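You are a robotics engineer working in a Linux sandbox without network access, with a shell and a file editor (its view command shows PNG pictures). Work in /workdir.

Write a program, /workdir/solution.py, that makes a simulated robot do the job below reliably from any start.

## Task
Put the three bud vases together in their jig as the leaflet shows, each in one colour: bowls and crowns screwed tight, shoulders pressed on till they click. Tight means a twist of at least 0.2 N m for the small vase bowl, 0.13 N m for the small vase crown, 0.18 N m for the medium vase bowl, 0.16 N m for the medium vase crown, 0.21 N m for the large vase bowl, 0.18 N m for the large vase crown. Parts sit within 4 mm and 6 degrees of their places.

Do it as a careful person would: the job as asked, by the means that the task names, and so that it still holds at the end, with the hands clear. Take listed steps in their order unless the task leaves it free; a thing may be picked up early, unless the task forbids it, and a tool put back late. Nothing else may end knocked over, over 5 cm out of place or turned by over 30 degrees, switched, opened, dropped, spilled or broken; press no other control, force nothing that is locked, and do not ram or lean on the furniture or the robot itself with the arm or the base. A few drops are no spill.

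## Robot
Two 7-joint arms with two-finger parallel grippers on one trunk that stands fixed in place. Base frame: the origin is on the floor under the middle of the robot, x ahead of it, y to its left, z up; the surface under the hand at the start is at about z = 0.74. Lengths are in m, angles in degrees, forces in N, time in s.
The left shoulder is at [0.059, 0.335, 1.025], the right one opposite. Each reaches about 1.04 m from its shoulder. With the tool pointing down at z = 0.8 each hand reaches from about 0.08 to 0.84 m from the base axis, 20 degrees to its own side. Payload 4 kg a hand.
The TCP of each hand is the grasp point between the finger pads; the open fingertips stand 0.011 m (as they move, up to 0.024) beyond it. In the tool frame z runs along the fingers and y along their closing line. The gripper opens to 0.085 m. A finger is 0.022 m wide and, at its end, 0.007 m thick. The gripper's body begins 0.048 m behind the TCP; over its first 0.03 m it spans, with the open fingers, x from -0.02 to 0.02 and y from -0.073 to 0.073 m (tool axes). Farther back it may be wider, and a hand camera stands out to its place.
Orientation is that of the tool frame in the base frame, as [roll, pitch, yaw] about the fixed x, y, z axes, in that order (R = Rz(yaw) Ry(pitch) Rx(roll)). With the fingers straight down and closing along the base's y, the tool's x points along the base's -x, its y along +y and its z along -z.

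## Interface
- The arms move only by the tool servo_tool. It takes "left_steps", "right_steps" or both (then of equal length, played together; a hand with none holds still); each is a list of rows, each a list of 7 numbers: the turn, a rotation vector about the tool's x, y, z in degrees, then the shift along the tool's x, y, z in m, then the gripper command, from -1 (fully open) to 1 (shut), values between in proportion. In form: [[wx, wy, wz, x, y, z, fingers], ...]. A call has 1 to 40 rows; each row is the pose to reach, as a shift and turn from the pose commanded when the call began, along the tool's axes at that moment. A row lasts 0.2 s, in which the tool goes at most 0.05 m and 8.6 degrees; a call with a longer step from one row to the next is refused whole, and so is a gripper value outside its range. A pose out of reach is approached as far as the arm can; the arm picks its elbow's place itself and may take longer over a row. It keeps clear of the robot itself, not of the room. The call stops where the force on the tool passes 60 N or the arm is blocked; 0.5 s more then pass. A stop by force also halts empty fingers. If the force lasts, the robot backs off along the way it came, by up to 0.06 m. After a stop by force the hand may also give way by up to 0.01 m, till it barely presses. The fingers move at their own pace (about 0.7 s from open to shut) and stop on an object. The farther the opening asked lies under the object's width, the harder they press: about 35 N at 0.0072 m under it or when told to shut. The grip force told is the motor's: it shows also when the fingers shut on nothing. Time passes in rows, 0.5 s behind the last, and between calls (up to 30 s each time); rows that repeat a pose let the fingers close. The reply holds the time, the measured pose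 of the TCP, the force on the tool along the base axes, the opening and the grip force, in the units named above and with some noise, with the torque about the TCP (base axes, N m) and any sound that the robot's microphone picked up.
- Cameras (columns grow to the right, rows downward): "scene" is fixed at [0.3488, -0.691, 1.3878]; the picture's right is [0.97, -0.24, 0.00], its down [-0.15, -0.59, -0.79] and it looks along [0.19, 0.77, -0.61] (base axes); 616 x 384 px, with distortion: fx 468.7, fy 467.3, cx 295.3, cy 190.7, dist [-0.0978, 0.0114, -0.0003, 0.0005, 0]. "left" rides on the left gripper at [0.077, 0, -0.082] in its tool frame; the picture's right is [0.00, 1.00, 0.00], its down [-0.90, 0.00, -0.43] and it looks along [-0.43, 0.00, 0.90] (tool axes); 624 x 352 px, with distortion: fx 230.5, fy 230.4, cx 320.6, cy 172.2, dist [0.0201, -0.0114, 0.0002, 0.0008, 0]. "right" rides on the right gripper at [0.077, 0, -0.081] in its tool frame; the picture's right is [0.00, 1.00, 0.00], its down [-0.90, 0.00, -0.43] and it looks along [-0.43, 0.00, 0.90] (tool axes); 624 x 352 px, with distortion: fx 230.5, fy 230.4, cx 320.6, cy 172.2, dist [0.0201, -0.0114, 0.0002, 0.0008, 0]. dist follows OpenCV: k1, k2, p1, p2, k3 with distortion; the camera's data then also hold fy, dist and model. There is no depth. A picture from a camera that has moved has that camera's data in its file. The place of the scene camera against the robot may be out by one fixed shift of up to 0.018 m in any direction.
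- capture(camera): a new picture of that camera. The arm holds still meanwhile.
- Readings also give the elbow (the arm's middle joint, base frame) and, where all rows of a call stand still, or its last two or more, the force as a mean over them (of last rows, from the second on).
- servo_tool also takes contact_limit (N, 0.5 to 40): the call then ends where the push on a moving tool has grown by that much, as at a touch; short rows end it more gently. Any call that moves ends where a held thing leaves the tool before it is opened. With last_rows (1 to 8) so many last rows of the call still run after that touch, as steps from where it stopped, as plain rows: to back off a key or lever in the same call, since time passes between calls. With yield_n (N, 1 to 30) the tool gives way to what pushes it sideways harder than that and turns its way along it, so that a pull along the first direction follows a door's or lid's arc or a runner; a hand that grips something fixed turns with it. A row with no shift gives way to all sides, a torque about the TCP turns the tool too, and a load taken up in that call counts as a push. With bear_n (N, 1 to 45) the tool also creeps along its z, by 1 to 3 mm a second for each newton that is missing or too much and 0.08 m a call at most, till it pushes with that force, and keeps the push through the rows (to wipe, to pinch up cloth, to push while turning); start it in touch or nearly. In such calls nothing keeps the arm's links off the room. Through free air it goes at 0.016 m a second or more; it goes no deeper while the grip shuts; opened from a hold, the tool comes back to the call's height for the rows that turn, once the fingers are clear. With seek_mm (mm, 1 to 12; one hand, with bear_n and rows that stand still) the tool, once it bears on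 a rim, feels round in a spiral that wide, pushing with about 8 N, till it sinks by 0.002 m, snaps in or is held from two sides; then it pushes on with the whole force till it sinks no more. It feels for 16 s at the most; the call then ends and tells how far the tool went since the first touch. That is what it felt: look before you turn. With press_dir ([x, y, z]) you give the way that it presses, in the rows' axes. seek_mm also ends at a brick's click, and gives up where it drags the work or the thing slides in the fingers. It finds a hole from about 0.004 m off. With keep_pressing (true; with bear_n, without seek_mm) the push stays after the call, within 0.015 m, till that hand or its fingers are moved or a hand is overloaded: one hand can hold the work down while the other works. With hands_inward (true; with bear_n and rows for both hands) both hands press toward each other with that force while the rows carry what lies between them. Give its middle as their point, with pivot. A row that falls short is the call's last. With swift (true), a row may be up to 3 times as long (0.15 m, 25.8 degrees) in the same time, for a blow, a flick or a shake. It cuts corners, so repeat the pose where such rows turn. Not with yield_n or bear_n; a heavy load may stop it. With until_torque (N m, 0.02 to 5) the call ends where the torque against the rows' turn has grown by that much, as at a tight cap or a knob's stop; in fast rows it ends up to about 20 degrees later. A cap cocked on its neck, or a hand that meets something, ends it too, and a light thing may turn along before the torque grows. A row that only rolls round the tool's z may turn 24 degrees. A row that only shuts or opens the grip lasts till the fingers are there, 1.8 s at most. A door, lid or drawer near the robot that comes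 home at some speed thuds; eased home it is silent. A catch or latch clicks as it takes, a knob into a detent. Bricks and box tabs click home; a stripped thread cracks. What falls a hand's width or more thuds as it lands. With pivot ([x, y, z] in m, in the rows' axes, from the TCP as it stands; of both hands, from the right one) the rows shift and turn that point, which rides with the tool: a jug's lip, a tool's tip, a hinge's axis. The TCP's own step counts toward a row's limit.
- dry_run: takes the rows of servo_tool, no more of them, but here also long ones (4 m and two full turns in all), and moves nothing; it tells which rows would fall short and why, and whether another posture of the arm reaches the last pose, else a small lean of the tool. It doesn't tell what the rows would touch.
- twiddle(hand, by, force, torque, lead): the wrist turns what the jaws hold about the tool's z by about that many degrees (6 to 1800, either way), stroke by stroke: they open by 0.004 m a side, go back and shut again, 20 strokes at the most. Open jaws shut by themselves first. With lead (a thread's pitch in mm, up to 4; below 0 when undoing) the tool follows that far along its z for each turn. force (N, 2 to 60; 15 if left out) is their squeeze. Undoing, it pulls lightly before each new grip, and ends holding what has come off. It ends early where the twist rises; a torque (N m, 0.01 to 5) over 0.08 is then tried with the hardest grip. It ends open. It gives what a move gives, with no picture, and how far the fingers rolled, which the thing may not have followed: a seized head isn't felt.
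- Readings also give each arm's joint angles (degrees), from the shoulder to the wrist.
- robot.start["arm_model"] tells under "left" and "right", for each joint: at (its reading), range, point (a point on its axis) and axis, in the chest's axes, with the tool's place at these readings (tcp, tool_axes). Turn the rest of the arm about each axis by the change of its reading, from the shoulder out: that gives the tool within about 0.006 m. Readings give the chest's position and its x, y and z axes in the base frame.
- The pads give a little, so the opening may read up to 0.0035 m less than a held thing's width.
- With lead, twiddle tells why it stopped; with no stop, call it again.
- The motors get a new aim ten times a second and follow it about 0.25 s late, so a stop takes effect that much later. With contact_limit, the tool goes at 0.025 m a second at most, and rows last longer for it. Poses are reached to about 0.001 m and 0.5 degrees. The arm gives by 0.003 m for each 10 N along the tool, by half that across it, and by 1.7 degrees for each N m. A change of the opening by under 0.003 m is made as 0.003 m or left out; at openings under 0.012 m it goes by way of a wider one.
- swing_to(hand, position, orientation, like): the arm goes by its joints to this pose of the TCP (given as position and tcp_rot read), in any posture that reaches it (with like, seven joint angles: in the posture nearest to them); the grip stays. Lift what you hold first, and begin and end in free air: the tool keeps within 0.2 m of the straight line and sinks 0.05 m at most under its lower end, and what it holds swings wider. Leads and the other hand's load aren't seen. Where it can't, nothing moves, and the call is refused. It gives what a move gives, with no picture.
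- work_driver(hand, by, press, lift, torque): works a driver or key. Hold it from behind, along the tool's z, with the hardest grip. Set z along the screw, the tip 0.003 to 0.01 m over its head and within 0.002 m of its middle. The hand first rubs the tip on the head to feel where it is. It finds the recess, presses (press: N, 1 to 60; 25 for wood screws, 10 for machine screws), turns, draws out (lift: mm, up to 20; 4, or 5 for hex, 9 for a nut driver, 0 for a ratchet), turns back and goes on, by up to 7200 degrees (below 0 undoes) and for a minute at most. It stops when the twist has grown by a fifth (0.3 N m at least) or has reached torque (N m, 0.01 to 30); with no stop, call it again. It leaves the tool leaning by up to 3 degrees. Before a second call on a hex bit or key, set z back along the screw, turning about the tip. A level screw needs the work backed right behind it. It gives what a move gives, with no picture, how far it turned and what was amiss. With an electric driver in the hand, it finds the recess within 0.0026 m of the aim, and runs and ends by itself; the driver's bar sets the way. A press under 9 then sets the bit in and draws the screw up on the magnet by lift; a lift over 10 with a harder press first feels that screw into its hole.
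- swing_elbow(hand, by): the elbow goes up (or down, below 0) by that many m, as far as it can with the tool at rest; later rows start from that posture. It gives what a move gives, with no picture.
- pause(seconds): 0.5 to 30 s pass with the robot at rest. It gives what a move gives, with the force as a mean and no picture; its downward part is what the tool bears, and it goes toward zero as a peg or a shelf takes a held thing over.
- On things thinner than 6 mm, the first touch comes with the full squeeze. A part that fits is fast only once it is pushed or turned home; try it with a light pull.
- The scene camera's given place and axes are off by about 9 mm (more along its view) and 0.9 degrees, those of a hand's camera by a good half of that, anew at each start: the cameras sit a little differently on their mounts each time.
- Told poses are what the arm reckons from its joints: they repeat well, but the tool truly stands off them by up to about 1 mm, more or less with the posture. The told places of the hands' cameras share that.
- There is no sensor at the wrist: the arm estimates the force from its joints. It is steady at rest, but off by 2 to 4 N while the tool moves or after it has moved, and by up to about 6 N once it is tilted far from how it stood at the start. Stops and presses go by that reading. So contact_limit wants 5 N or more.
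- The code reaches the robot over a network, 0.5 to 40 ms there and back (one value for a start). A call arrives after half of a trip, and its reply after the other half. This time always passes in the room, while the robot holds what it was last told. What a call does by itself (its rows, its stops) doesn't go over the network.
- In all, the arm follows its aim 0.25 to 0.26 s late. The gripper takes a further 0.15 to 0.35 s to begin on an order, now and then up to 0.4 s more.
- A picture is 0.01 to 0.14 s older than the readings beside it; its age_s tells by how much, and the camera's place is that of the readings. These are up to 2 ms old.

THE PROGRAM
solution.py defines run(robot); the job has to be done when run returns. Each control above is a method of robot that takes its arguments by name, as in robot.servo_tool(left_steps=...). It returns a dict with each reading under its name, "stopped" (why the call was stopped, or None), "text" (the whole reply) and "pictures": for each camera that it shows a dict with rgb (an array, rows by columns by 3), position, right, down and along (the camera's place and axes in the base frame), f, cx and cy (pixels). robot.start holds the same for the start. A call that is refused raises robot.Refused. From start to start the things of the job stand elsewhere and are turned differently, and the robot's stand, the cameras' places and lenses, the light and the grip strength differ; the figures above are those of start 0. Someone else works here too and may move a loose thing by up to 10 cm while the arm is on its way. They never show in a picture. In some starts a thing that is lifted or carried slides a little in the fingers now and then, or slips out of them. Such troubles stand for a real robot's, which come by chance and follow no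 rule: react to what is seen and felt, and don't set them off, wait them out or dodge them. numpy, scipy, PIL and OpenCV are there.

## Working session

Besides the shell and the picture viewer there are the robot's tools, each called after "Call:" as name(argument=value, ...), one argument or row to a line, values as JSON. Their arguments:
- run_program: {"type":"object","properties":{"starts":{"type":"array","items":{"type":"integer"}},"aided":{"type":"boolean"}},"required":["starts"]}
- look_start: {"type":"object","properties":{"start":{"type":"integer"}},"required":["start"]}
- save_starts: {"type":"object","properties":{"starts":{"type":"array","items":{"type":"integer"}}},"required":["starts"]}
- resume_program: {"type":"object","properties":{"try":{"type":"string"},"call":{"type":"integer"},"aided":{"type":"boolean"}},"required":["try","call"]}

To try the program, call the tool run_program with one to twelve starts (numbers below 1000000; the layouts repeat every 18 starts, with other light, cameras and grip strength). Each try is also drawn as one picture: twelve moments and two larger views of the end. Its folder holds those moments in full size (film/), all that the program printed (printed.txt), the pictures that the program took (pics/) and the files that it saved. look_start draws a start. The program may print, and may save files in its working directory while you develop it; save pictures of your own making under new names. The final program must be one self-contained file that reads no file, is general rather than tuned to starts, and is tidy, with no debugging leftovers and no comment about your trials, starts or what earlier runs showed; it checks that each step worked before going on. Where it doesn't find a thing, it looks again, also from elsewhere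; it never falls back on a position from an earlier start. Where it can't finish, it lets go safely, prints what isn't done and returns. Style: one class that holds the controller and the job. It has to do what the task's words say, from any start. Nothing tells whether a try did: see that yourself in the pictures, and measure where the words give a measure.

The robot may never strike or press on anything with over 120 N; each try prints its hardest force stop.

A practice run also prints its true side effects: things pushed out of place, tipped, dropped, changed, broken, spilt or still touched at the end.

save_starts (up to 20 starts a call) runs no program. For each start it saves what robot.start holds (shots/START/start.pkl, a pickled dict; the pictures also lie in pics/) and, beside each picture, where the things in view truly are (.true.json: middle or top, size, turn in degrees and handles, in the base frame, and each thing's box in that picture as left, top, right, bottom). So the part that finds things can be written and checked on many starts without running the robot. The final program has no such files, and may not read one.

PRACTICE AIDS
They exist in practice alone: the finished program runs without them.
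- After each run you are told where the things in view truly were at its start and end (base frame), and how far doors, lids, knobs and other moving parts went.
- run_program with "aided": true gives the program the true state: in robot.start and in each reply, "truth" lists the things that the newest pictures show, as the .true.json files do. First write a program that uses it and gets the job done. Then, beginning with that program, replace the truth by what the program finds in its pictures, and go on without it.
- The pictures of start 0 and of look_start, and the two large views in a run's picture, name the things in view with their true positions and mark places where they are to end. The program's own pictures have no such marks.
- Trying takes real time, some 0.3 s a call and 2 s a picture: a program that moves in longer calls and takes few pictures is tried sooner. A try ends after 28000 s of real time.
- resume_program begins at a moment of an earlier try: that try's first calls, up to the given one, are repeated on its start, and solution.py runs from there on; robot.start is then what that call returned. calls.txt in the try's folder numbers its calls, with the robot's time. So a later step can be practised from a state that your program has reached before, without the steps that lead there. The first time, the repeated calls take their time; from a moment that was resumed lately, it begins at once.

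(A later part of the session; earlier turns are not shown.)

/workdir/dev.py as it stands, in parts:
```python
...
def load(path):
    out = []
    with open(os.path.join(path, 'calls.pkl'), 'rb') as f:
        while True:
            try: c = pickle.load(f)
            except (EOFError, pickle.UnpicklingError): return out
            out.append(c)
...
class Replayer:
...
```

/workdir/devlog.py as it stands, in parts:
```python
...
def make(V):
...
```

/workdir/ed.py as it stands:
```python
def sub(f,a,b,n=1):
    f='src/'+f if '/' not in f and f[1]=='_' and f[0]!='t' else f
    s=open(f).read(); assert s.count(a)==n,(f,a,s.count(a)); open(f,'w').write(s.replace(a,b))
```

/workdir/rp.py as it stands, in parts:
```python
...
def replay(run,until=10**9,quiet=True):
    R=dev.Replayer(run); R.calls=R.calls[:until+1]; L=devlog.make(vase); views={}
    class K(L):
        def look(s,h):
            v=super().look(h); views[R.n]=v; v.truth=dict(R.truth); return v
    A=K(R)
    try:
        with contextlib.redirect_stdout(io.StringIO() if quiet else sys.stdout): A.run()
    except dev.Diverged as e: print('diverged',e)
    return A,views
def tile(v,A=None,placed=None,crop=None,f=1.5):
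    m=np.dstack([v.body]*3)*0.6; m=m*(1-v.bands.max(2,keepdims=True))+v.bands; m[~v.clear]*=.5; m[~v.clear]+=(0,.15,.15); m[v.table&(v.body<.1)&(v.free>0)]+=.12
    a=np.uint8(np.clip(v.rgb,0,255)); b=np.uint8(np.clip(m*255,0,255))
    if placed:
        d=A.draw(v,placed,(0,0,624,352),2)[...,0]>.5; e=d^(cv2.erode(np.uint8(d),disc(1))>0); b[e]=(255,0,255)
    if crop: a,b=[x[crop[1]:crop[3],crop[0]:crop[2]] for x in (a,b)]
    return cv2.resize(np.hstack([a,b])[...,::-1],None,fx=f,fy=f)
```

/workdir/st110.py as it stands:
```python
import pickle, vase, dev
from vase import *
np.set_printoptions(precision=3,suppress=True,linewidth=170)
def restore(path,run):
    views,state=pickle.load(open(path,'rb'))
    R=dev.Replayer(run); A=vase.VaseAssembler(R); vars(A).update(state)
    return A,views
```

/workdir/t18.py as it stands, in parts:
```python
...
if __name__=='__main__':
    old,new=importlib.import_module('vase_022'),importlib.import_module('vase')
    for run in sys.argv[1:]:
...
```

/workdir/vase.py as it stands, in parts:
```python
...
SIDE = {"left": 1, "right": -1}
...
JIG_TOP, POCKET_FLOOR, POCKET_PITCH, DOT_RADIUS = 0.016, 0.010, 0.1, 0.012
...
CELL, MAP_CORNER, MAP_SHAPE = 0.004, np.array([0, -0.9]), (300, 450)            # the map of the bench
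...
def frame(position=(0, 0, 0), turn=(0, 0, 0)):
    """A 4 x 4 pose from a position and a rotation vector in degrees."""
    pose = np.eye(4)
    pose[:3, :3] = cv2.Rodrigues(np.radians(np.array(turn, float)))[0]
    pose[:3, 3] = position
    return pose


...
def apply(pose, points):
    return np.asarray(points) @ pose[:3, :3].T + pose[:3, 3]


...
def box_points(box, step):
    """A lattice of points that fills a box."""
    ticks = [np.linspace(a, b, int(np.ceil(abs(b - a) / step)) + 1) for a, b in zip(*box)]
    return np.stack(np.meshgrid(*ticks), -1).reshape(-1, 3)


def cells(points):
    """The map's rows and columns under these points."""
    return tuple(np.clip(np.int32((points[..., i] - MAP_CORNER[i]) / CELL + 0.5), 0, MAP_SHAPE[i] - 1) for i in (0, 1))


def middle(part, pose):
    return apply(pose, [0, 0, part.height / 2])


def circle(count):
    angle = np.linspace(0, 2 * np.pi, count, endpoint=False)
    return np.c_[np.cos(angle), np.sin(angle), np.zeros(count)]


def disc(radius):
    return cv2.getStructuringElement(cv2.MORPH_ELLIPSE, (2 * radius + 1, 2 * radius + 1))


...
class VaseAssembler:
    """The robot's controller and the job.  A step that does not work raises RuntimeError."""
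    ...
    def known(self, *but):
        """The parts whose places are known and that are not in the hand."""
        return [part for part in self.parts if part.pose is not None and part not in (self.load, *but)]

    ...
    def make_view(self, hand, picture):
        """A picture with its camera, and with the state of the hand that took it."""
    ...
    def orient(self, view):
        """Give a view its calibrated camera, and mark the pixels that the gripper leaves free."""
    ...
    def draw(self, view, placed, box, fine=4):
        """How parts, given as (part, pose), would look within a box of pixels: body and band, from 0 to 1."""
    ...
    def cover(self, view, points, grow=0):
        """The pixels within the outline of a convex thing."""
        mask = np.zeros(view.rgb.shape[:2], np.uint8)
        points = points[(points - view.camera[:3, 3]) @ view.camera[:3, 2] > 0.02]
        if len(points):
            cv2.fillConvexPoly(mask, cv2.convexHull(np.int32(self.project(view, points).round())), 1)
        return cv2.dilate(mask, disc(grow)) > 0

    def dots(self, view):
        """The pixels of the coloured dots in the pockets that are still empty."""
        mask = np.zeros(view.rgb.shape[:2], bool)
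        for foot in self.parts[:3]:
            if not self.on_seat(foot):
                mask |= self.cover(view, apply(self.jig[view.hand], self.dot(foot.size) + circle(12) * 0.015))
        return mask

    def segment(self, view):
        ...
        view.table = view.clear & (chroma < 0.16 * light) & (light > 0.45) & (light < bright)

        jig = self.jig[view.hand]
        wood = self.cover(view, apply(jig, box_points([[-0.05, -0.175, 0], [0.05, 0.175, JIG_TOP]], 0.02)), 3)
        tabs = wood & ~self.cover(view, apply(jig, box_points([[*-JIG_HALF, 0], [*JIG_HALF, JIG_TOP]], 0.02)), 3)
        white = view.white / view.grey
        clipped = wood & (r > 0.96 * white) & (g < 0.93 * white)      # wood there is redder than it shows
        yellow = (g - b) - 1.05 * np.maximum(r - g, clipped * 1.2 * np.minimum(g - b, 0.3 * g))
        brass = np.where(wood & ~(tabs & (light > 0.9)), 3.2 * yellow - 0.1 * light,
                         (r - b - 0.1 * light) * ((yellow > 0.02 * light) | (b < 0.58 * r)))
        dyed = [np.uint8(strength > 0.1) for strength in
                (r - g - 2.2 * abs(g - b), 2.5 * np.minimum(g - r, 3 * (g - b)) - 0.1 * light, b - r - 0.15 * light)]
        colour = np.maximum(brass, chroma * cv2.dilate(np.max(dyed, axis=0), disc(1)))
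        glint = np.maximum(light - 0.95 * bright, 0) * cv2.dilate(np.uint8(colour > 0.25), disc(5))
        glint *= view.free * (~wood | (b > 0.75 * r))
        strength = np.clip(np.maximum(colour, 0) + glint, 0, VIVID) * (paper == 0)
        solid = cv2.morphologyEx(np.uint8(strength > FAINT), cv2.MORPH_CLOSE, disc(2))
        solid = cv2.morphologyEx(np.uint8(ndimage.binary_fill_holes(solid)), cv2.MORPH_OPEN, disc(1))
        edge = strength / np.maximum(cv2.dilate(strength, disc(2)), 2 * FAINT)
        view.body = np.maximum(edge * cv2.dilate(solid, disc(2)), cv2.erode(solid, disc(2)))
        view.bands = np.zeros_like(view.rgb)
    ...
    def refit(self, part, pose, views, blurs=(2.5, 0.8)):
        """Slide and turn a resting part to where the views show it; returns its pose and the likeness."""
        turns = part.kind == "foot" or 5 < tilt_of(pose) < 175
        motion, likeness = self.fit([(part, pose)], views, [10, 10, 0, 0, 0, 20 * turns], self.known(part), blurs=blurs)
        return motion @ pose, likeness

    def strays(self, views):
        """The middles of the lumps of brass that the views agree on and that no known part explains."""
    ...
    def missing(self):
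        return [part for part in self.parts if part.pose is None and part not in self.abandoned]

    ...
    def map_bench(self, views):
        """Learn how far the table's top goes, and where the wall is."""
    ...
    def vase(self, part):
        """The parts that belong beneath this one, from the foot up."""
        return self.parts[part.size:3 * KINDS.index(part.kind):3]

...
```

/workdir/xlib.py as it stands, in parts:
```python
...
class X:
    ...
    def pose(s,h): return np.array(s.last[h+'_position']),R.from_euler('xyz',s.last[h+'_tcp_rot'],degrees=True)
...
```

```bash
cd /workdir && cat t20.py; cat > t23.py <<'E'
import glob,pickle,vase
from vase import *
np.set_printoptions(precision=2,suppress=True,linewidth=170)
tiles=[]
for f in sorted(glob.glob('shots/*/start.pkl'),key=lambda f:int(f.split('/')[1])):
    st=pickle.load(open(f,'rb')); A=vase.VaseAssembler(SimpleNamespace(start=st,Refused=KeyError))
    vs=[A.make_view(h,st['pictures'][h]) for h in SIDE]; jig=next((j for j in map(A.spot_jig,vs) if j is not None),None)
    if jig is None: continue
    A.jig={h:jig for h in SIDE}; out=[]
    for v in vs:
        A.orient(v)
        m=A.cover(v,apply(jig,box_points([[-.045,-.145,JIG_TOP],[.045,.145,JIG_TOP]],.02)))&(v.free>0)&~A.dots(v)
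        if m.sum()<500: continue
        c=cv2.GaussianBlur(v.rgb,(0,0),.8)[m]+1; r,g,b=c.T
        out.append((np.median(c,0).round(),np.percentile(b/g,[.5,5,50]),np.percentile(g/r,[5,50,95]),round(v.grey)))
    print(f.split('/')[1],*out)
E
python3 t23.py | sed 's/array//g; s/, dtype=float32//g; s/ //g'
```

```text
from vase import *
import pickle,sys
ims=[]
for k in [10]+list(range(100,120)):
    st=pickle.load(open(f'shots/{k}/start.pkl','rb')); A=VaseAssembler(SimpleNamespace(start=st,Refused=KeyError)); s=''
    for h in SIDE:
        v=A.make_view(h,st['pictures'][h]); j=A.spot_jig(v); raw=st['pictures'][h]['rgb']; m=np.median(raw[:200].reshape(-1,3),0)
        s+=' | %s grey %3.0f cast %.2f %.2f %s'%(h[0],v.grey,m[0]/m[1],m[2]/m[1],None if j is None else '%.3f %.3f %.0f'%(*j[:2,3],heading(j[:3,0])))
    print(k,k%18,s); im=cv2.resize(st['pictures']['right']['rgb'][...,::-1],(300,170)); cv2.putText(im,str(k),(3,14),0,.5,(0,255,255)); ims.append(im)
ims=ims[1:]; cv2.imwrite('v/s.png',np.vstack([np.hstack(ims[i:i+5]) for i in range(0,20,5)]))
0(([205.,154.,113.]),([0.65,0.7,0.75]),([0.7,0.75,0.82]),103)(([162.,118.,83.]),([0.64,0.66,0.72]),([0.67,0.73,0.81]),91)
1(([147.,108.,79.]),([0.6,0.66,0.74]),([0.67,0.73,0.8]),68)(([97.,71.,51.]),([0.58,0.63,0.72]),([0.66,0.72,0.81]),58)
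2(([202.,150.,112.]),([0.61,0.69,0.75]),([0.68,0.74,0.81]),98)(([186.,135.,96.]),([0.61,0.66,0.72]),([0.67,0.72,0.81]),93)
3(([233.,175.,129.]),([0.64,0.68,0.74]),([0.69,0.77,0.85]),112)(([168.,125.,90.]),([0.63,0.66,0.73]),([0.68,0.73,0.82]),92)
4(([222.,165.,125.]),([0.64,0.71,0.76]),([0.7,0.75,0.82]),112)(([163.,121.,90.]),([0.63,0.68,0.76]),([0.68,0.75,1.02]),97)
5(([211.,157.,116.]),([0.66,0.7,0.75]),([0.7,0.75,0.82]),106)(([178.,128.,91.]),([0.62,0.66,0.73]),([0.67,0.73,0.83]),90)
6(([237.,179.,135.]),([0.64,0.71,0.76]),([0.7,0.76,0.84]),124)(([223.,163.,118.]),([0.64,0.67,0.73]),([0.69,0.74,0.83]),126)
7(([180.,133.,97.]),([0.65,0.69,0.73]),([0.7,0.75,0.82]),94)(([180.,133.,97.]),([0.66,0.67,0.73]),([0.69,0.74,0.83]),96)
8(([200.,148.,108.]),([0.63,0.68,0.74]),([0.69,0.75,0.82]),105)(([164.,117.,83.]),([0.59,0.65,0.73]),([0.66,0.73,0.84]),88)
9(([190.,140.,102.]),([0.62,0.69,0.74]),([0.69,0.74,0.81]),96)(([193.,142.,103.]),([0.62,0.67,0.73]),([0.67,0.74,0.82]),102)
10(([206.,153.,111.]),([0.62,0.69,0.74]),([0.7,0.75,0.82]),100)(([250.,186.,134.]),([0.63,0.67,0.73]),([0.69,0.77,0.88]),135)
11(([193.,144.,106.]),([0.66,0.69,0.74]),([0.7,0.75,0.82]),100)(([182.,133.,97.]),([0.63,0.67,0.74]),([0.68,0.74,0.83]),95)
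12(([221.,171.,127.]),([0.62,0.7,0.75]),([0.72,0.78,0.85]),110)(([206.,154.,112.]),([0.65,0.68,0.74]),([0.7,0.75,0.83]),114)
13(([238.,177.,130.]),([0.67,0.7,0.75]),([0.7,0.75,0.82]),120)(([186.,135.,96.]),([0.63,0.66,0.72]),([0.67,0.73,0.8]),98)
14(([212.,157.,118.]),([0.69,0.72,0.77]),([0.7,0.75,0.83]),108)(([167.,121.,87.]),([0.67,0.68,0.74]),([0.67,0.75,1.]),92)
15(([210.,155.,114.]),([0.66,0.7,0.75]),([0.69,0.75,0.82]),109)(([218.,160.,115.]),([0.64,0.67,0.73]),([0.69,0.75,0.86]),117)
16(([219.,163.,127.]),([0.71,0.74,0.79]),([0.71,0.75,0.82]),122)(([193.,142.,102.]),([0.66,0.68,0.73]),([0.68,0.74,0.89]),114)
17(([190.,140.,104.]),([0.69,0.7,0.75]),([0.69,0.74,0.81]),96)(([164.,116.,83.]),([0.58,0.66,0.73]),([0.66,0.72,0.82]),92)
100(([208.,157.,115.]),([0.6,0.69,0.74]),([0.7,0.75,0.82]),102)(([161.,119.,86.]),([0.65,0.67,0.73]),([0.68,0.73,0.81]),86)
101(([188.,140.,103.]),([0.65,0.7,0.75]),([0.7,0.75,0.82]),90)(([168.,122.,88.]),([0.6,0.66,0.73]),([0.68,0.75,1.01]),92)
102(([237.,178.,133.]),([0.68,0.7,0.75]),([0.7,0.75,0.82]),118)(([207.,152.,110.]),([0.65,0.66,0.74]),([0.68,0.73,0.81]),108)
103(([193.,144.,105.]),([0.64,0.69,0.74]),([0.68,0.74,0.82]),110)(([188.,134.,96.]),([0.6,0.66,0.73]),([0.66,0.72,0.81]),106)
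104(([233.,176.,131.]),([0.63,0.68,0.74]),([0.7,0.77,0.87]),116)(([207.,149.,106.]),([0.6,0.66,0.71]),([0.66,0.73,0.95]),113)
105(([197.,149.,111.]),([0.65,0.7,0.75]),([0.7,0.76,0.83]),108)(([154.,114.,82.]),([0.6,0.66,0.73]),([0.68,0.74,0.82]),90)
106(([179.,132.,98.]),([0.66,0.7,0.75]),([0.69,0.74,0.81]),95)(([167.,123.,88.]),([0.64,0.66,0.72]),([0.68,0.75,0.82]),92)
107(([180.,134.,100.]),([0.7,0.71,0.75]),([0.7,0.74,0.82]),98)(([155.,112.,83.]),([0.59,0.68,0.74]),([0.67,0.74,0.91]),89)
108(([204.,153.,112.]),([0.65,0.69,0.74]),([0.7,0.75,0.82]),102)(([195.,145.,105.]),([0.63,0.67,0.74]),([0.69,0.74,0.82]),106)
109(([235.,178.,137.]),([0.67,0.72,0.77]),([0.71,0.76,0.84]),133)(([190.,141.,104.]),([0.66,0.68,0.75]),([0.7,0.75,0.82]),112)
110(([214.,159.,118.]),([0.63,0.7,0.75]),([0.7,0.75,0.82]),108)(([163.,119.,88.]),([0.65,0.68,0.74]),([0.68,0.73,0.82]),90)
111(([225.,167.,122.]),([0.64,0.69,0.75]),([0.7,0.74,0.81]),114)(([187.,137.,98.]),([0.6,0.66,0.73]),([0.68,0.74,0.83]),104)
112(([204.,152.,113.]),([0.65,0.7,0.75]),([0.7,0.75,0.82]),100)(([165.,120.,87.]),([0.62,0.67,0.73]),([0.67,0.74,0.91]),87)
113(([212.,164.,123.]),([0.65,0.71,0.76]),([0.72,0.78,0.86]),108)(([224.,167.,123.]),([0.66,0.68,0.74]),([0.7,0.75,0.82]),123)
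114(([211.,159.,119.]),([0.67,0.71,0.76]),([0.7,0.76,0.84]),113)(([204.,150.,106.]),([0.63,0.67,0.74]),([0.69,0.76,0.99]),115)
115(([207.,157.,118.]),([0.68,0.72,0.76]),([0.72,0.76,0.83]),114)(([173.,127.,94.]),([0.67,0.69,0.75]),([0.69,0.75,0.82]),100)
116(([170.,125.,91.]),([0.65,0.69,0.74]),([0.69,0.74,0.81]),83)(([176.,126.,90.]),([0.59,0.64,0.72]),([0.66,0.73,0.99]),95)
117(([192.,145.,107.]),([0.63,0.7,0.75]),([0.71,0.76,0.83]),100)(([183.,134.,96.]),([0.61,0.68,0.74]),([0.68,0.74,0.9]),109)
118(([216.,160.,116.]),([0.64,0.69,0.73]),([0.7,0.75,0.82]),113)(([179.,131.,95.]),([0.63,0.67,0.73]),([0.68,0.74,0.82]),96)
119(([178.,133.,99.]),([0.67,0.7,0.75]),([0.7,0.75,0.82]),92)(([141.,104.,76.]),([0.59,0.67,0.74]),([0.68,0.74,0.82]),81)
```

```bash
cd /workdir && cp vase.py v/vase_023.py && rm -f v/r15.pkl v/g_016*.pkl && python3 - <<'E'
from ed import sub
sub('d_see.py','''        brass = np.where(wood & ~(tabs & (light > 0.9)), 3.2 * yellow - 0.1 * light,
                         (r - b - 0.1 * light) * ((yellow > 0.02 * light) | (b < 0.58 * r)))
        dyed = [np.uint8(strength > 0.1) for strength in
                (r - g - 2.2 * abs(g - b), 2.5 * np.minimum(g - r, 3 * (g - b)) - 0.1 * light, b - r - 0.15 * light)]
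''','''        brass = np.where(wood & ~(tabs & (light > 0.9)), 3.2 * np.maximum(yellow, 0.52 * g - b) - 0.1 * light,
                         (r - b - 0.1 * light) * ((yellow > 0.02 * light) | (b < 0.58 * r)))
        dyed = [np.uint8(strength > 0.1) for strength in (
            r - g - np.maximum(2.2 * abs(g - b), 0.35 * g), 2.5 * np.minimum(g - r, 3 * (g - b)) - 0.1 * light,
            np.maximum(b - r - 0.15 * light, (b - g - 0.03 * light) * (r < 1.4 * g)))]
''')
E
python3 build.py; sed -i 's/vase_022/vase_023/' t18.py; cat > t24.py <<'E'
from st110 import *
from rp import tile
rows=[]
A,views=restore('v/r110.pkl','runs/024_start110'); 
for n,c in ((92,(220,70,420,230)),(95,(220,150,420,310)),(131,(220,90,420,250)),(86,(220,60,420,220))):
    v=views[n]; a=tile(v,crop=c,f=1.5); A.orient(v); b=tile(v,crop=c,f=1.5); rows.append(np.hstack([a,b[:,b.shape[1]//2:]]))
del views
A,views=restore('v/r107.pkl','runs/024_start107'); r2=[]
for n,c in ((235,(130,0,330,160)),(241,(150,30,350,190)),(243,(240,70,440,230)),(248,(290,80,490,240))):
    v=views[n]; a=tile(v,crop=c,f=1.5); A.orient(v); b=tile(v,crop=c,f=1.5); r2.append(np.hstack([a,b[:,b.shape[1]//2:]]))
cv2.imwrite('v/s.png',np.hstack([np.vstack(rows),np.vstack(r2)]))
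E
python3 t24.py; time python3 t18.py 022_start8 022_start10 022_start15
```

```text
022_start8 measure 12 mean [0.821 0.859] sd [[0.43, 0.42], [0.43, 0.41]] changed: [(226, 2, [[0.77, -0.07], [0.85, -0.09]]), (388, 5, [[0.74, -0.04], [0.85, 0.04]]), (474, 6, [[0.77, -0.29], [0.9, -0.25]]), (699, 11, [[0.78, -0.22], [0.86, -0.4]])]
022_start8 confirm 96 mean [0.896 0.902] sd [[0.67, 0.55], [0.62, 0.55]] changed: [(91, 2, [[0.81, 0.07], [0.88, 0.14]]), (94, 2, [[0.87, -0.18], [0.92, -0.19]]), (97, 2, [[0.79, -0.15], [0.85, -0.16]]), (127, 2, [[0.86, -0.61], [0.91, -0.57]])]
022_start8 seated 11 mean [0.708 0.724] sd [[0.26, 0.0], [0.25, 0.0]] changed: [(328, 8, [[0.28, 0.66], [0.33, 0.76]]), (359, 8, [[0.35, 0.72], [0.41, 0.82]])]
022_start10 measure 12 mean [0.825 0.85 ] sd [[0.45, 0.55], [0.46, 0.55]] changed: [(460, 2, [[0.79, 0.56], [0.85, 0.54]]), (615, 5, [[0.78, 0.12], [0.85, 0.12]]), (950, 11, [[0.78, 0.84], [0.87, 0.91]])]
022_start10 confirm 132 mean [0.853 0.856] sd [[0.87, 0.44], [0.73, 0.44]] changed: [(107, 2, [[0.8, 0.6], [0.86, 0.51]]), (110, 2, [[0.87, 0.56], [0.92, 0.56]]), (116, 2, [[0.8, 0.94], [0.87, 0.92]]), (447, 5, [[0.71, -1.11], [0.76, -0.45]]), (723, 11, [[0.92, 1.21], [0.85, 0.57]])]
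022_start10 seated 33 mean [0.576 0.595] sd [[0.47, 0.0], [0.48, 0.0]] changed: [(379, 5, [[0.72, 0.75], [0.77, 0.81]]), (390, 5, [[0.7, 0.74], [0.76, 0.8]]), (401, 5, [[0.7, 0.74], [0.76, 0.8]]), (412, 5, [[0.69, 0.73], [0.76, 0.8]]), (423, 5, [[0.68, 0.72], [0.76, 0.8]]), (434, 5, [[0.67, 0.7], [0.75, 0.79]]), (445, 5, [[0.71, 0.75], [0.76, 0.8]])]
022_start15 measure 12 mean [0.843 0.866] sd [[0.35, 0.52], [0.35, 0.53]] changed: [(226, 2, [[0.78, -0.56], [0.84, -0.53]]), (408, 5, [[0.78, -0.39], [0.84, -0.31]]), (710, 11, [[0.78, -0.17], [0.88, -0.14]])]
022_start15 confirm 96 mean [0.905 0.91 ] sd [[0.43, 0.44], [0.43, 0.45]] changed: [(109, 2, [[0.85, -0.18], [0.9, -0.15]]), (118, 2, [[0.86, -0.39], [0.9, -0.41]]), (127, 2, [[0.86, -0.45], [0.9, -0.44]]), (136, 2, [[0.86, -0.42], [0.9, -0.42]]), (313, 7, [[0.89, -0.49], [0.95, -0.46]])]
022_start15 seated 10 mean [0.707 0.716] sd [[0.25, 0.0], [0.24, 0.0]] changed: []
real	0m55.974s
user	0m49.080s
sys	0m5.365s
```

View /workdir/v/s.png

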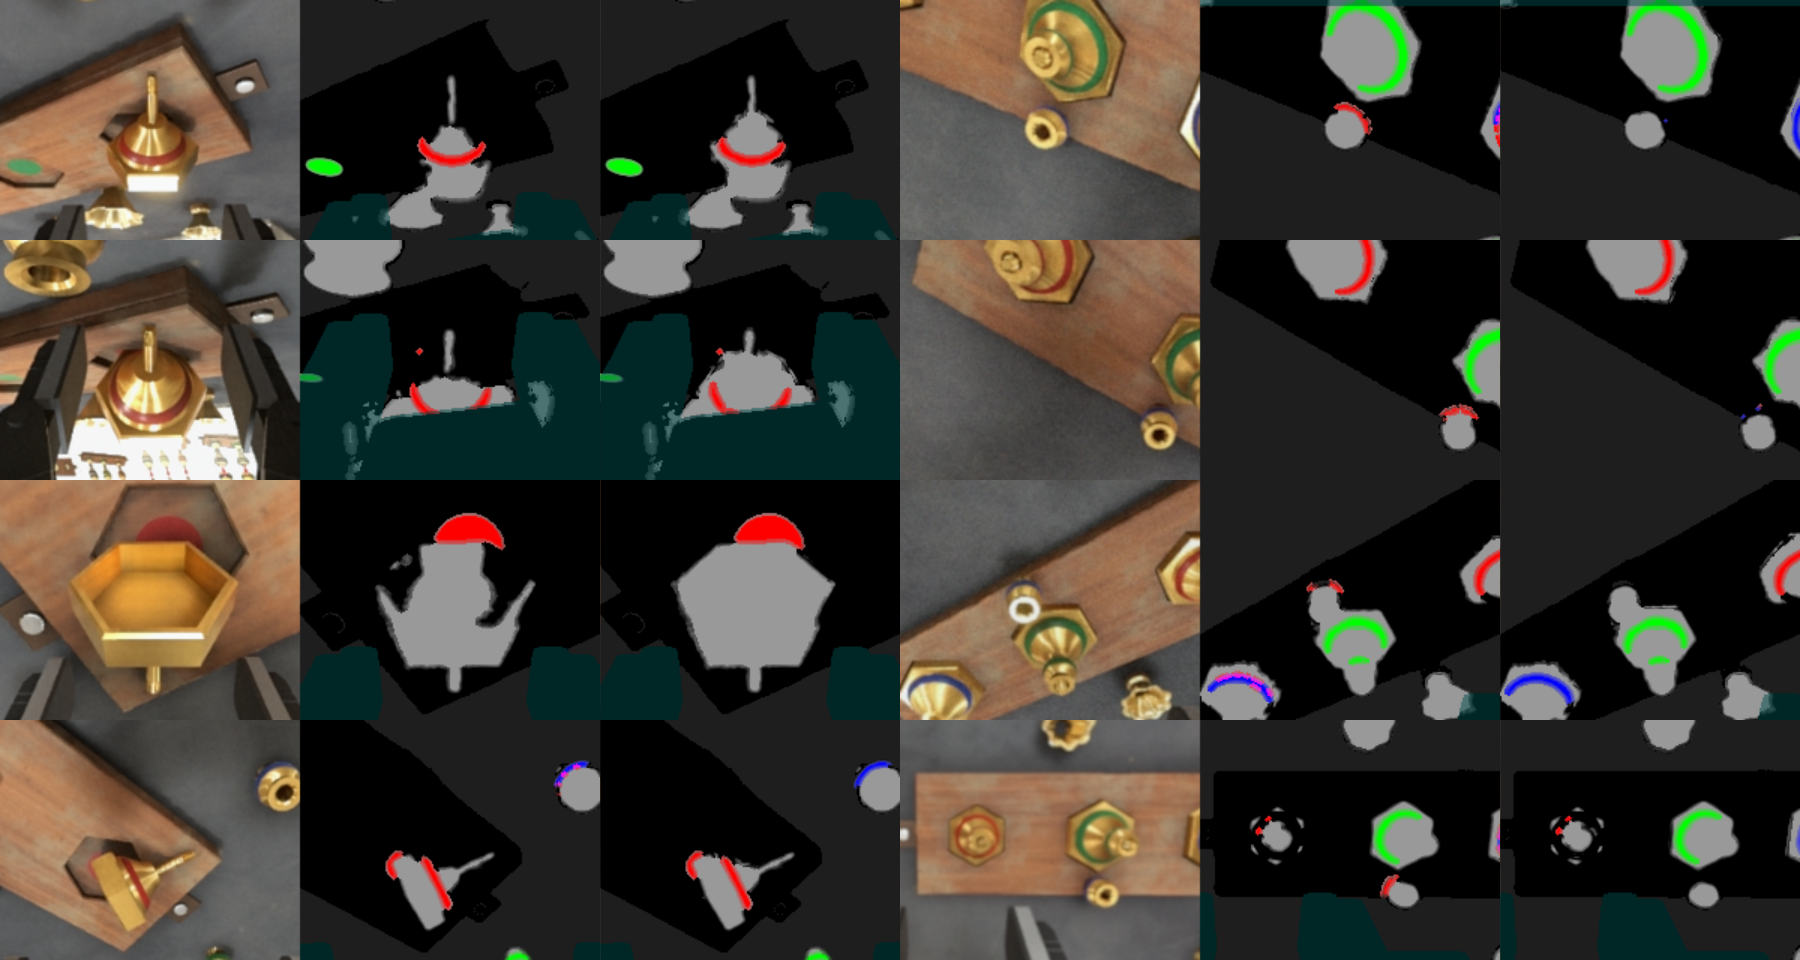

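```bash
cd /workdir && cat > t25.py <<'E'
from st110 import *
A,views=restore('v/r107.pkl','runs/024_start107'); p=A.parts[5]; pose=frame([.4695,-.0672,.756])
for n in (233,235,237,239,241,243,248,272,274,276):
    v=views[n]; A.orient(v); d=A.draw(v,[(p,pose)],(0,0,624,352),2); m=d[...,1]>.6
    c=cv2.GaussianBlur(v.rgb,(0,0),.8)[m]/v.grey
    if len(c): print(n,m.sum(),np.median(c,0),np.percentile(c[:,2]/c[:,1],[20,50,80]),np.percentile(c[:,0]/c[:,1],[20,50,80]),'lik %.2f'%A.refit(p,pose,[v])[1])
    m=A.cover(v,apply(A.jig['left'],box_points([[-.047,-.147,JIG_TOP],[.047,.147,JIG_TOP]],.02)))&(v.free>0)&(cv2.dilate(A.draw(v,[(q,q.pose) for q in A.known()]+[(p,pose)],(0,0,624,352),1)[...,0],disc(3))==0)
    c=cv2.GaussianBlur(v.rgb,(0,0),.8)[m]; print('     wood b/g',np.percentile(c[:,2]/c[:,1],[50,95,99.5]))
E
python3 t25.py
```

```text
233 45 [0.894 0.784 0.815] [0.937 1.046 1.152] [1.117 1.166 1.216] lik 0.44
     wood b/g [0.757 0.79  0.809]
235 57 [0.974 0.791 0.824] [0.95  1.031 1.102] [1.213 1.228 1.245] lik 0.68
     wood b/g [0.738 0.779 0.797]
237 59 [0.869 0.773 0.904] [0.979 1.16  1.25 ] [1.065 1.106 1.171] lik 0.58
     wood b/g [0.743 0.793 0.81 ]
239 61 [0.952 0.798 0.813] [0.84  1.021 1.178] [1.166 1.204 1.243] lik 0.65
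     wood b/g [0.752 0.789 0.807]
241 56 [0.75  0.588 0.641] [0.995 1.112 1.201] [1.269 1.304 1.354] lik 0.57
     wood b/g [0.744 0.791 0.809]
243 56 [0.975 0.837 0.864] [0.935 1.045 1.114] [1.113 1.154 1.22 ] lik 0.61
     wood b/g [0.746 0.782 0.797]
248 33 [0.972 0.72  0.709] [0.914 1.007 1.104] [1.322 1.338 1.405] lik 0.59
     wood b/g [0.745 0.782 0.797]
272 58 [0.913 0.749 0.757] [0.855 1.029 1.176] [1.16  1.204 1.263] lik 0.66
     wood b/g [0.752 0.789 0.804]
274 56 [0.757 0.609 0.72 ] [1.06  1.172 1.262] [1.23  1.258 1.304] lik 0.69
     wood b/g [0.738 0.781 0.8  ]
276 56 [0.915 0.79  0.79 ] [0.859 0.994 1.096] [1.115 1.167 1.227] lik 0.59
     wood b/g [0.749 0.784 0.797]
```

```bash
cd /workdir && python3 - <<'E'
from ed import sub
sub('d_see.py','''        dyed = [np.uint8(strength > 0.1) for strength in (
            r - g - np.maximum(2.2 * abs(g - b), 0.35 * g), 2.5 * np.minimum(g - r, 3 * (g - b)) - 0.1 * light,
            np.maximum(b - r - 0.15 * light, (b - g - 0.03 * light) * (r < 1.4 * g)))]
        colour = np.maximum(brass, chroma * cv2.dilate(np.max(dyed, axis=0), disc(1)))
''','''        board = self.cover(view, apply(jig, box_points([[-0.046, -0.146, JIG_TOP], [0.046, 0.146, JIG_TOP]], 0.02)))
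        bluish = (b - np.where(board, 0.83, 1.03) * g) * (r < 1.4 * g) * (r > 1.05 * g) * (light < 1.2)
        dyed = [np.uint8(strength > 0.1) for strength in (
            r - g - np.maximum(2.2 * abs(g - b), 0.35 * g), 2.5 * np.minimum(g - r, 3 * (g - b)) - 0.1 * light,
            np.maximum(b - r - 0.15 * light, bluish))]
        colour = np.max([brass, chroma * cv2.dilate(np.max(dyed, axis=0), disc(1)), 0.4 * dyed[2]], axis=0)
''')
E
python3 build.py; python3 t25.py | grep lik; python3 t24.py; time python3 t18.py 022_start8 022_start10 022_start15 | cut -c1-420
```

```text
233 45 [0.894 0.784 0.815] [0.937 1.046 1.152] [1.117 1.166 1.216] lik 0.63
235 57 [0.974 0.791 0.824] [0.95  1.031 1.102] [1.213 1.228 1.245] lik 0.77
237 59 [0.869 0.773 0.904] [0.979 1.16  1.25 ] [1.065 1.106 1.171] lik 0.61
239 61 [0.952 0.798 0.813] [0.84  1.021 1.178] [1.166 1.204 1.243] lik 0.77
241 56 [0.75  0.588 0.641] [0.995 1.112 1.201] [1.269 1.304 1.354] lik 0.71
243 56 [0.975 0.837 0.864] [0.935 1.045 1.114] [1.113 1.154 1.22 ] lik 0.57
248 33 [0.972 0.72  0.709] [0.914 1.007 1.104] [1.322 1.338 1.405] lik 0.69
272 58 [0.913 0.749 0.757] [0.855 1.029 1.176] [1.16  1.204 1.263] lik 0.76
274 56 [0.757 0.609 0.72 ] [1.06  1.172 1.262] [1.23  1.258 1.304] lik 0.72
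276 56 [0.915 0.79  0.79 ] [0.859 0.994 1.096] [1.115 1.167 1.227] lik 0.56
022_start8 measure 12 mean [0.821 0.861] sd [[0.43, 0.42], [0.43, 0.43]] changed: [(226, 2, [[0.77, -0.07], [0.84, -0.03]]), (388, 5, [[0.74, -0.04], [0.83, 0.03]]), (474, 6, [[0.77, -0.29], [0.9, -0.25]]), (699, 11, [[0.78, -0.22], [0.87, -0.43]])]
022_start8 confirm 96 mean [0.896 0.903] sd [[0.67, 0.55], [0.63, 0.54]] changed: [(91, 2, [[0.81, 0.07], [0.88, 0.02]]), (94, 2, [[0.87, -0.18], [0.92, -0.22]]), (97, 2, [[0.79, -0.15], [0.86, -0.15]]), (127, 2, [[0.86, -0.61], [0.91, -0.56]]), (142, 2, [[0.86, -0.45], [0.9, -0.44]]), (145, 2, [[0.87, -0.56], [0.91, -0.57]])]
022_start8 seated 11 mean [0.708 0.726] sd [[0.26, 0.0], [0.25, 0.0]] changed: [(328, 8, [[0.28, 0.66], [0.33, 0.76]]), (359, 8, [[0.35, 0.72], [0.41, 0.82]]), (723, 14, [[0.82, 0.32], [0.86, 0.39]])]
022_start10 measure 12 mean [0.825 0.849] sd [[0.45, 0.55], [0.44, 0.55]] changed: [(460, 2, [[0.79, 0.56], [0.84, 0.58]]), (615, 5, [[0.78, 0.12], [0.85, 0.11]]), (950, 11, [[0.78, 0.84], [0.87, 0.67]])]
022_start10 confirm 132 mean [0.853 0.857] sd [[0.87, 0.44], [0.8, 0.43]] changed: [(107, 2, [[0.8, 0.6], [0.88, 0.56]]), (110, 2, [[0.87, 0.56], [0.92, 0.54]]), (116, 2, [[0.8, 0.94], [0.87, 0.91]])]
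022_start10 seated 33 mean [0.576 0.596] sd [[0.47, 0.0], [0.48, 0.0]] changed: [(379, 5, [[0.72, 0.75], [0.77, 0.81]]), (390, 5, [[0.7, 0.74], [0.76, 0.8]]), (401, 5, [[0.7, 0.74], [0.76, 0.8]]), (412, 5, [[0.69, 0.73], [0.76, 0.8]]), (423, 5, [[0.68, 0.72], [0.76, 0.8]]), (434, 5, [[0.67, 0.7], [0.75, 0.79]]), (445, 5, [[0.71, 0.75], [0.77, 0.81]])]
022_start15 measure 12 mean [0.843 0.865] sd [[0.35, 0.52], [0.34, 0.52]] changed: [(226, 2, [[0.78, -0.56], [0.84, -0.57]]), (408, 5, [[0.78, -0.39], [0.84, -0.32]]), (710, 11, [[0.78, -0.17], [0.87, -0.28]])]
022_start15 confirm 96 mean [0.905 0.911] sd [[0.43, 0.44], [0.43, 0.44]] changed: [(109, 2, [[0.85, -0.18], [0.9, -0.15]]), (118, 2, [[0.86, -0.39], [0.91, -0.37]]), (127, 2, [[0.86, -0.45], [0.9, -0.4]]), (136, 2, [[0.86, -0.42], [0.9, -0.44]]), (313, 7, [[0.89, -0.49], [0.95, -0.46]])]
022_start15 seated 10 mean [0.707 0.718] sd [[0.25, 0.0], [0.24, 0.0]] changed: [(736, 14, [[0.81, 0.33], [0.85, 0.4]])]
real	0m56.466s
user	0m50.256s
sys	0m5.596s
```

View /workdir/v/s.png

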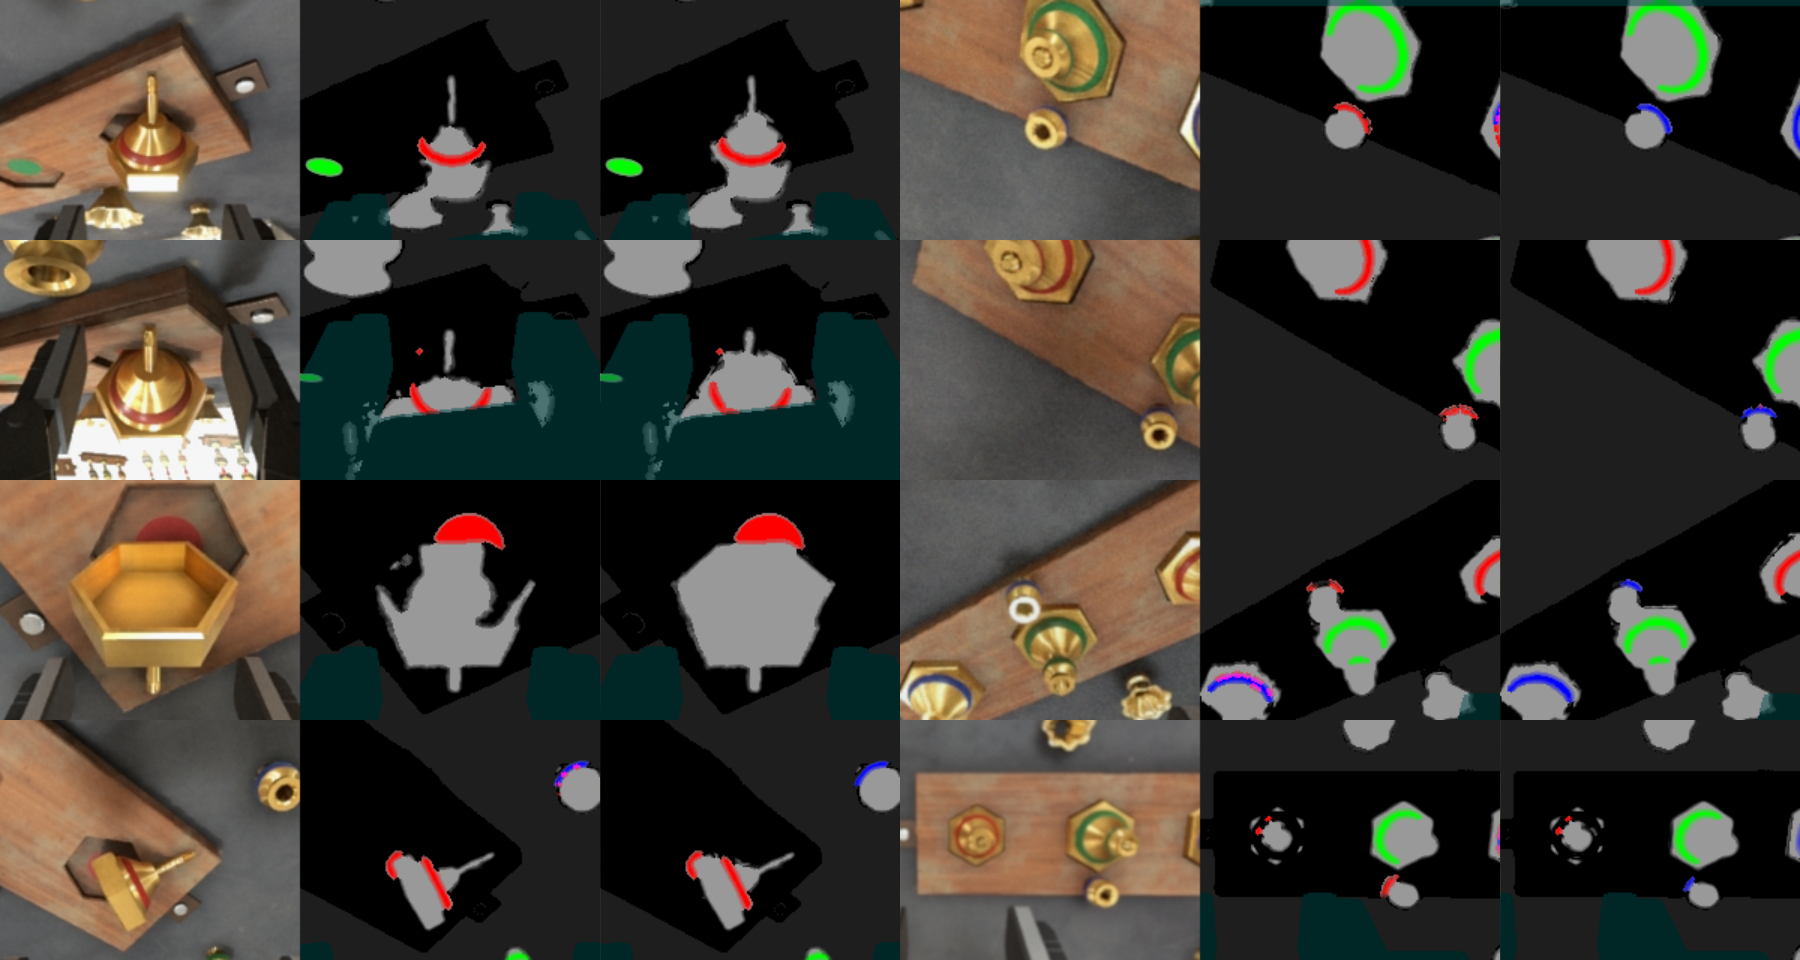

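```bash
cd /workdir && python3 - <<'E'
from ed import sub
sub('d_see.py','(r < 1.4 * g) * (r > 1.05 * g) * (light < 1.2)','(r < 1.4 * g) * (r + b > 2.08 * g) * (light < 1.2)')
E
python3 build.py; cat > t26.py <<'E'
"""survey replays: ground maps and lumps"""
from rp import *
import pickle,time
class Stop(BaseException): pass
ims=[]
for run in sys.argv[1:]:
    R=dev.Replayer('runs/'+run); L=devlog.make(vase)
    class K(L):
        def recognise(s,views):
            t=time.time(); s.map_bench(views); s.l0=s.strays(views); s.g0=s.ground.copy(); s.bench[:]=0
            super().recognise(views); s.t=time.time()-t; raise Stop
    A=K(R)
    try:
        with contextlib.redirect_stdout(io.StringIO()): A.run()
    except Stop: pass
    except dev.Diverged as e: print(run,'diverged',e); continue
    errs=[np.linalg.norm(middle(p,p.pose)-R.truth[p.name]['centre'])*1000 for p in A.known() if p.name in R.truth]
    print(run,'missing',[p.name for p in A.missing()],'lumps',len(A.l0),'err max %.1f'%max(errs or [0]),'%.0fs'%A.t,flush=True)
    im=np.zeros((*MAP_SHAPE,3),np.uint8); im[A.bench>.5]=60; im[A.g0]=130; im[A.ground&~A.g0]=(0,130,130)
    cv2.polylines(im,[cv2.convexHull(cv2.findNonZero(np.uint8(A.g0)))],True,(255,200,0))
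    for l in A.l0: cv2.circle(im,tuple(map(int,cells(l)[::-1])),3,(0,0,255),-1)
    for p in A.known(): cv2.circle(im,tuple(map(int,cells(p.pose[:3,3])[::-1])),6,(0,255,0))
    im=np.ascontiguousarray(im[::-1,::-1]); cv2.putText(im,run,(3,14),0,.5,(0,255,255)); ims.append(im)
ims+=[ims[0]*0]*(-len(ims)%4)
cv2.imwrite('v/s.png',np.vstack([np.hstack(ims[i:i+4]) for i in range(0,len(ims),4)]))
E
time python3 t26.py 024_start107 024_start110 024_start112 024_start117 022_start8 022_start9 022_start10 022_start15
```

```text
024_start107 missing [] lumps 31 err max 2.2 16s
024_start110 missing [] lumps 31 err max 1.4 8s
024_start112 missing [] lumps 26 err max 1.8 10s
024_start117 missing [] lumps 32 err max 1.4 11s
022_start8 missing [] lumps 29 err max 2.3 9s
022_start9 missing [] lumps 26 err max 1.2 9s
022_start10 missing [] lumps 32 err max 1.2 8s
022_start15 missing [] lumps 27 err max 1.8 9s
real	2m5.695s
user	2m6.367s
sys	0m1.088s
```

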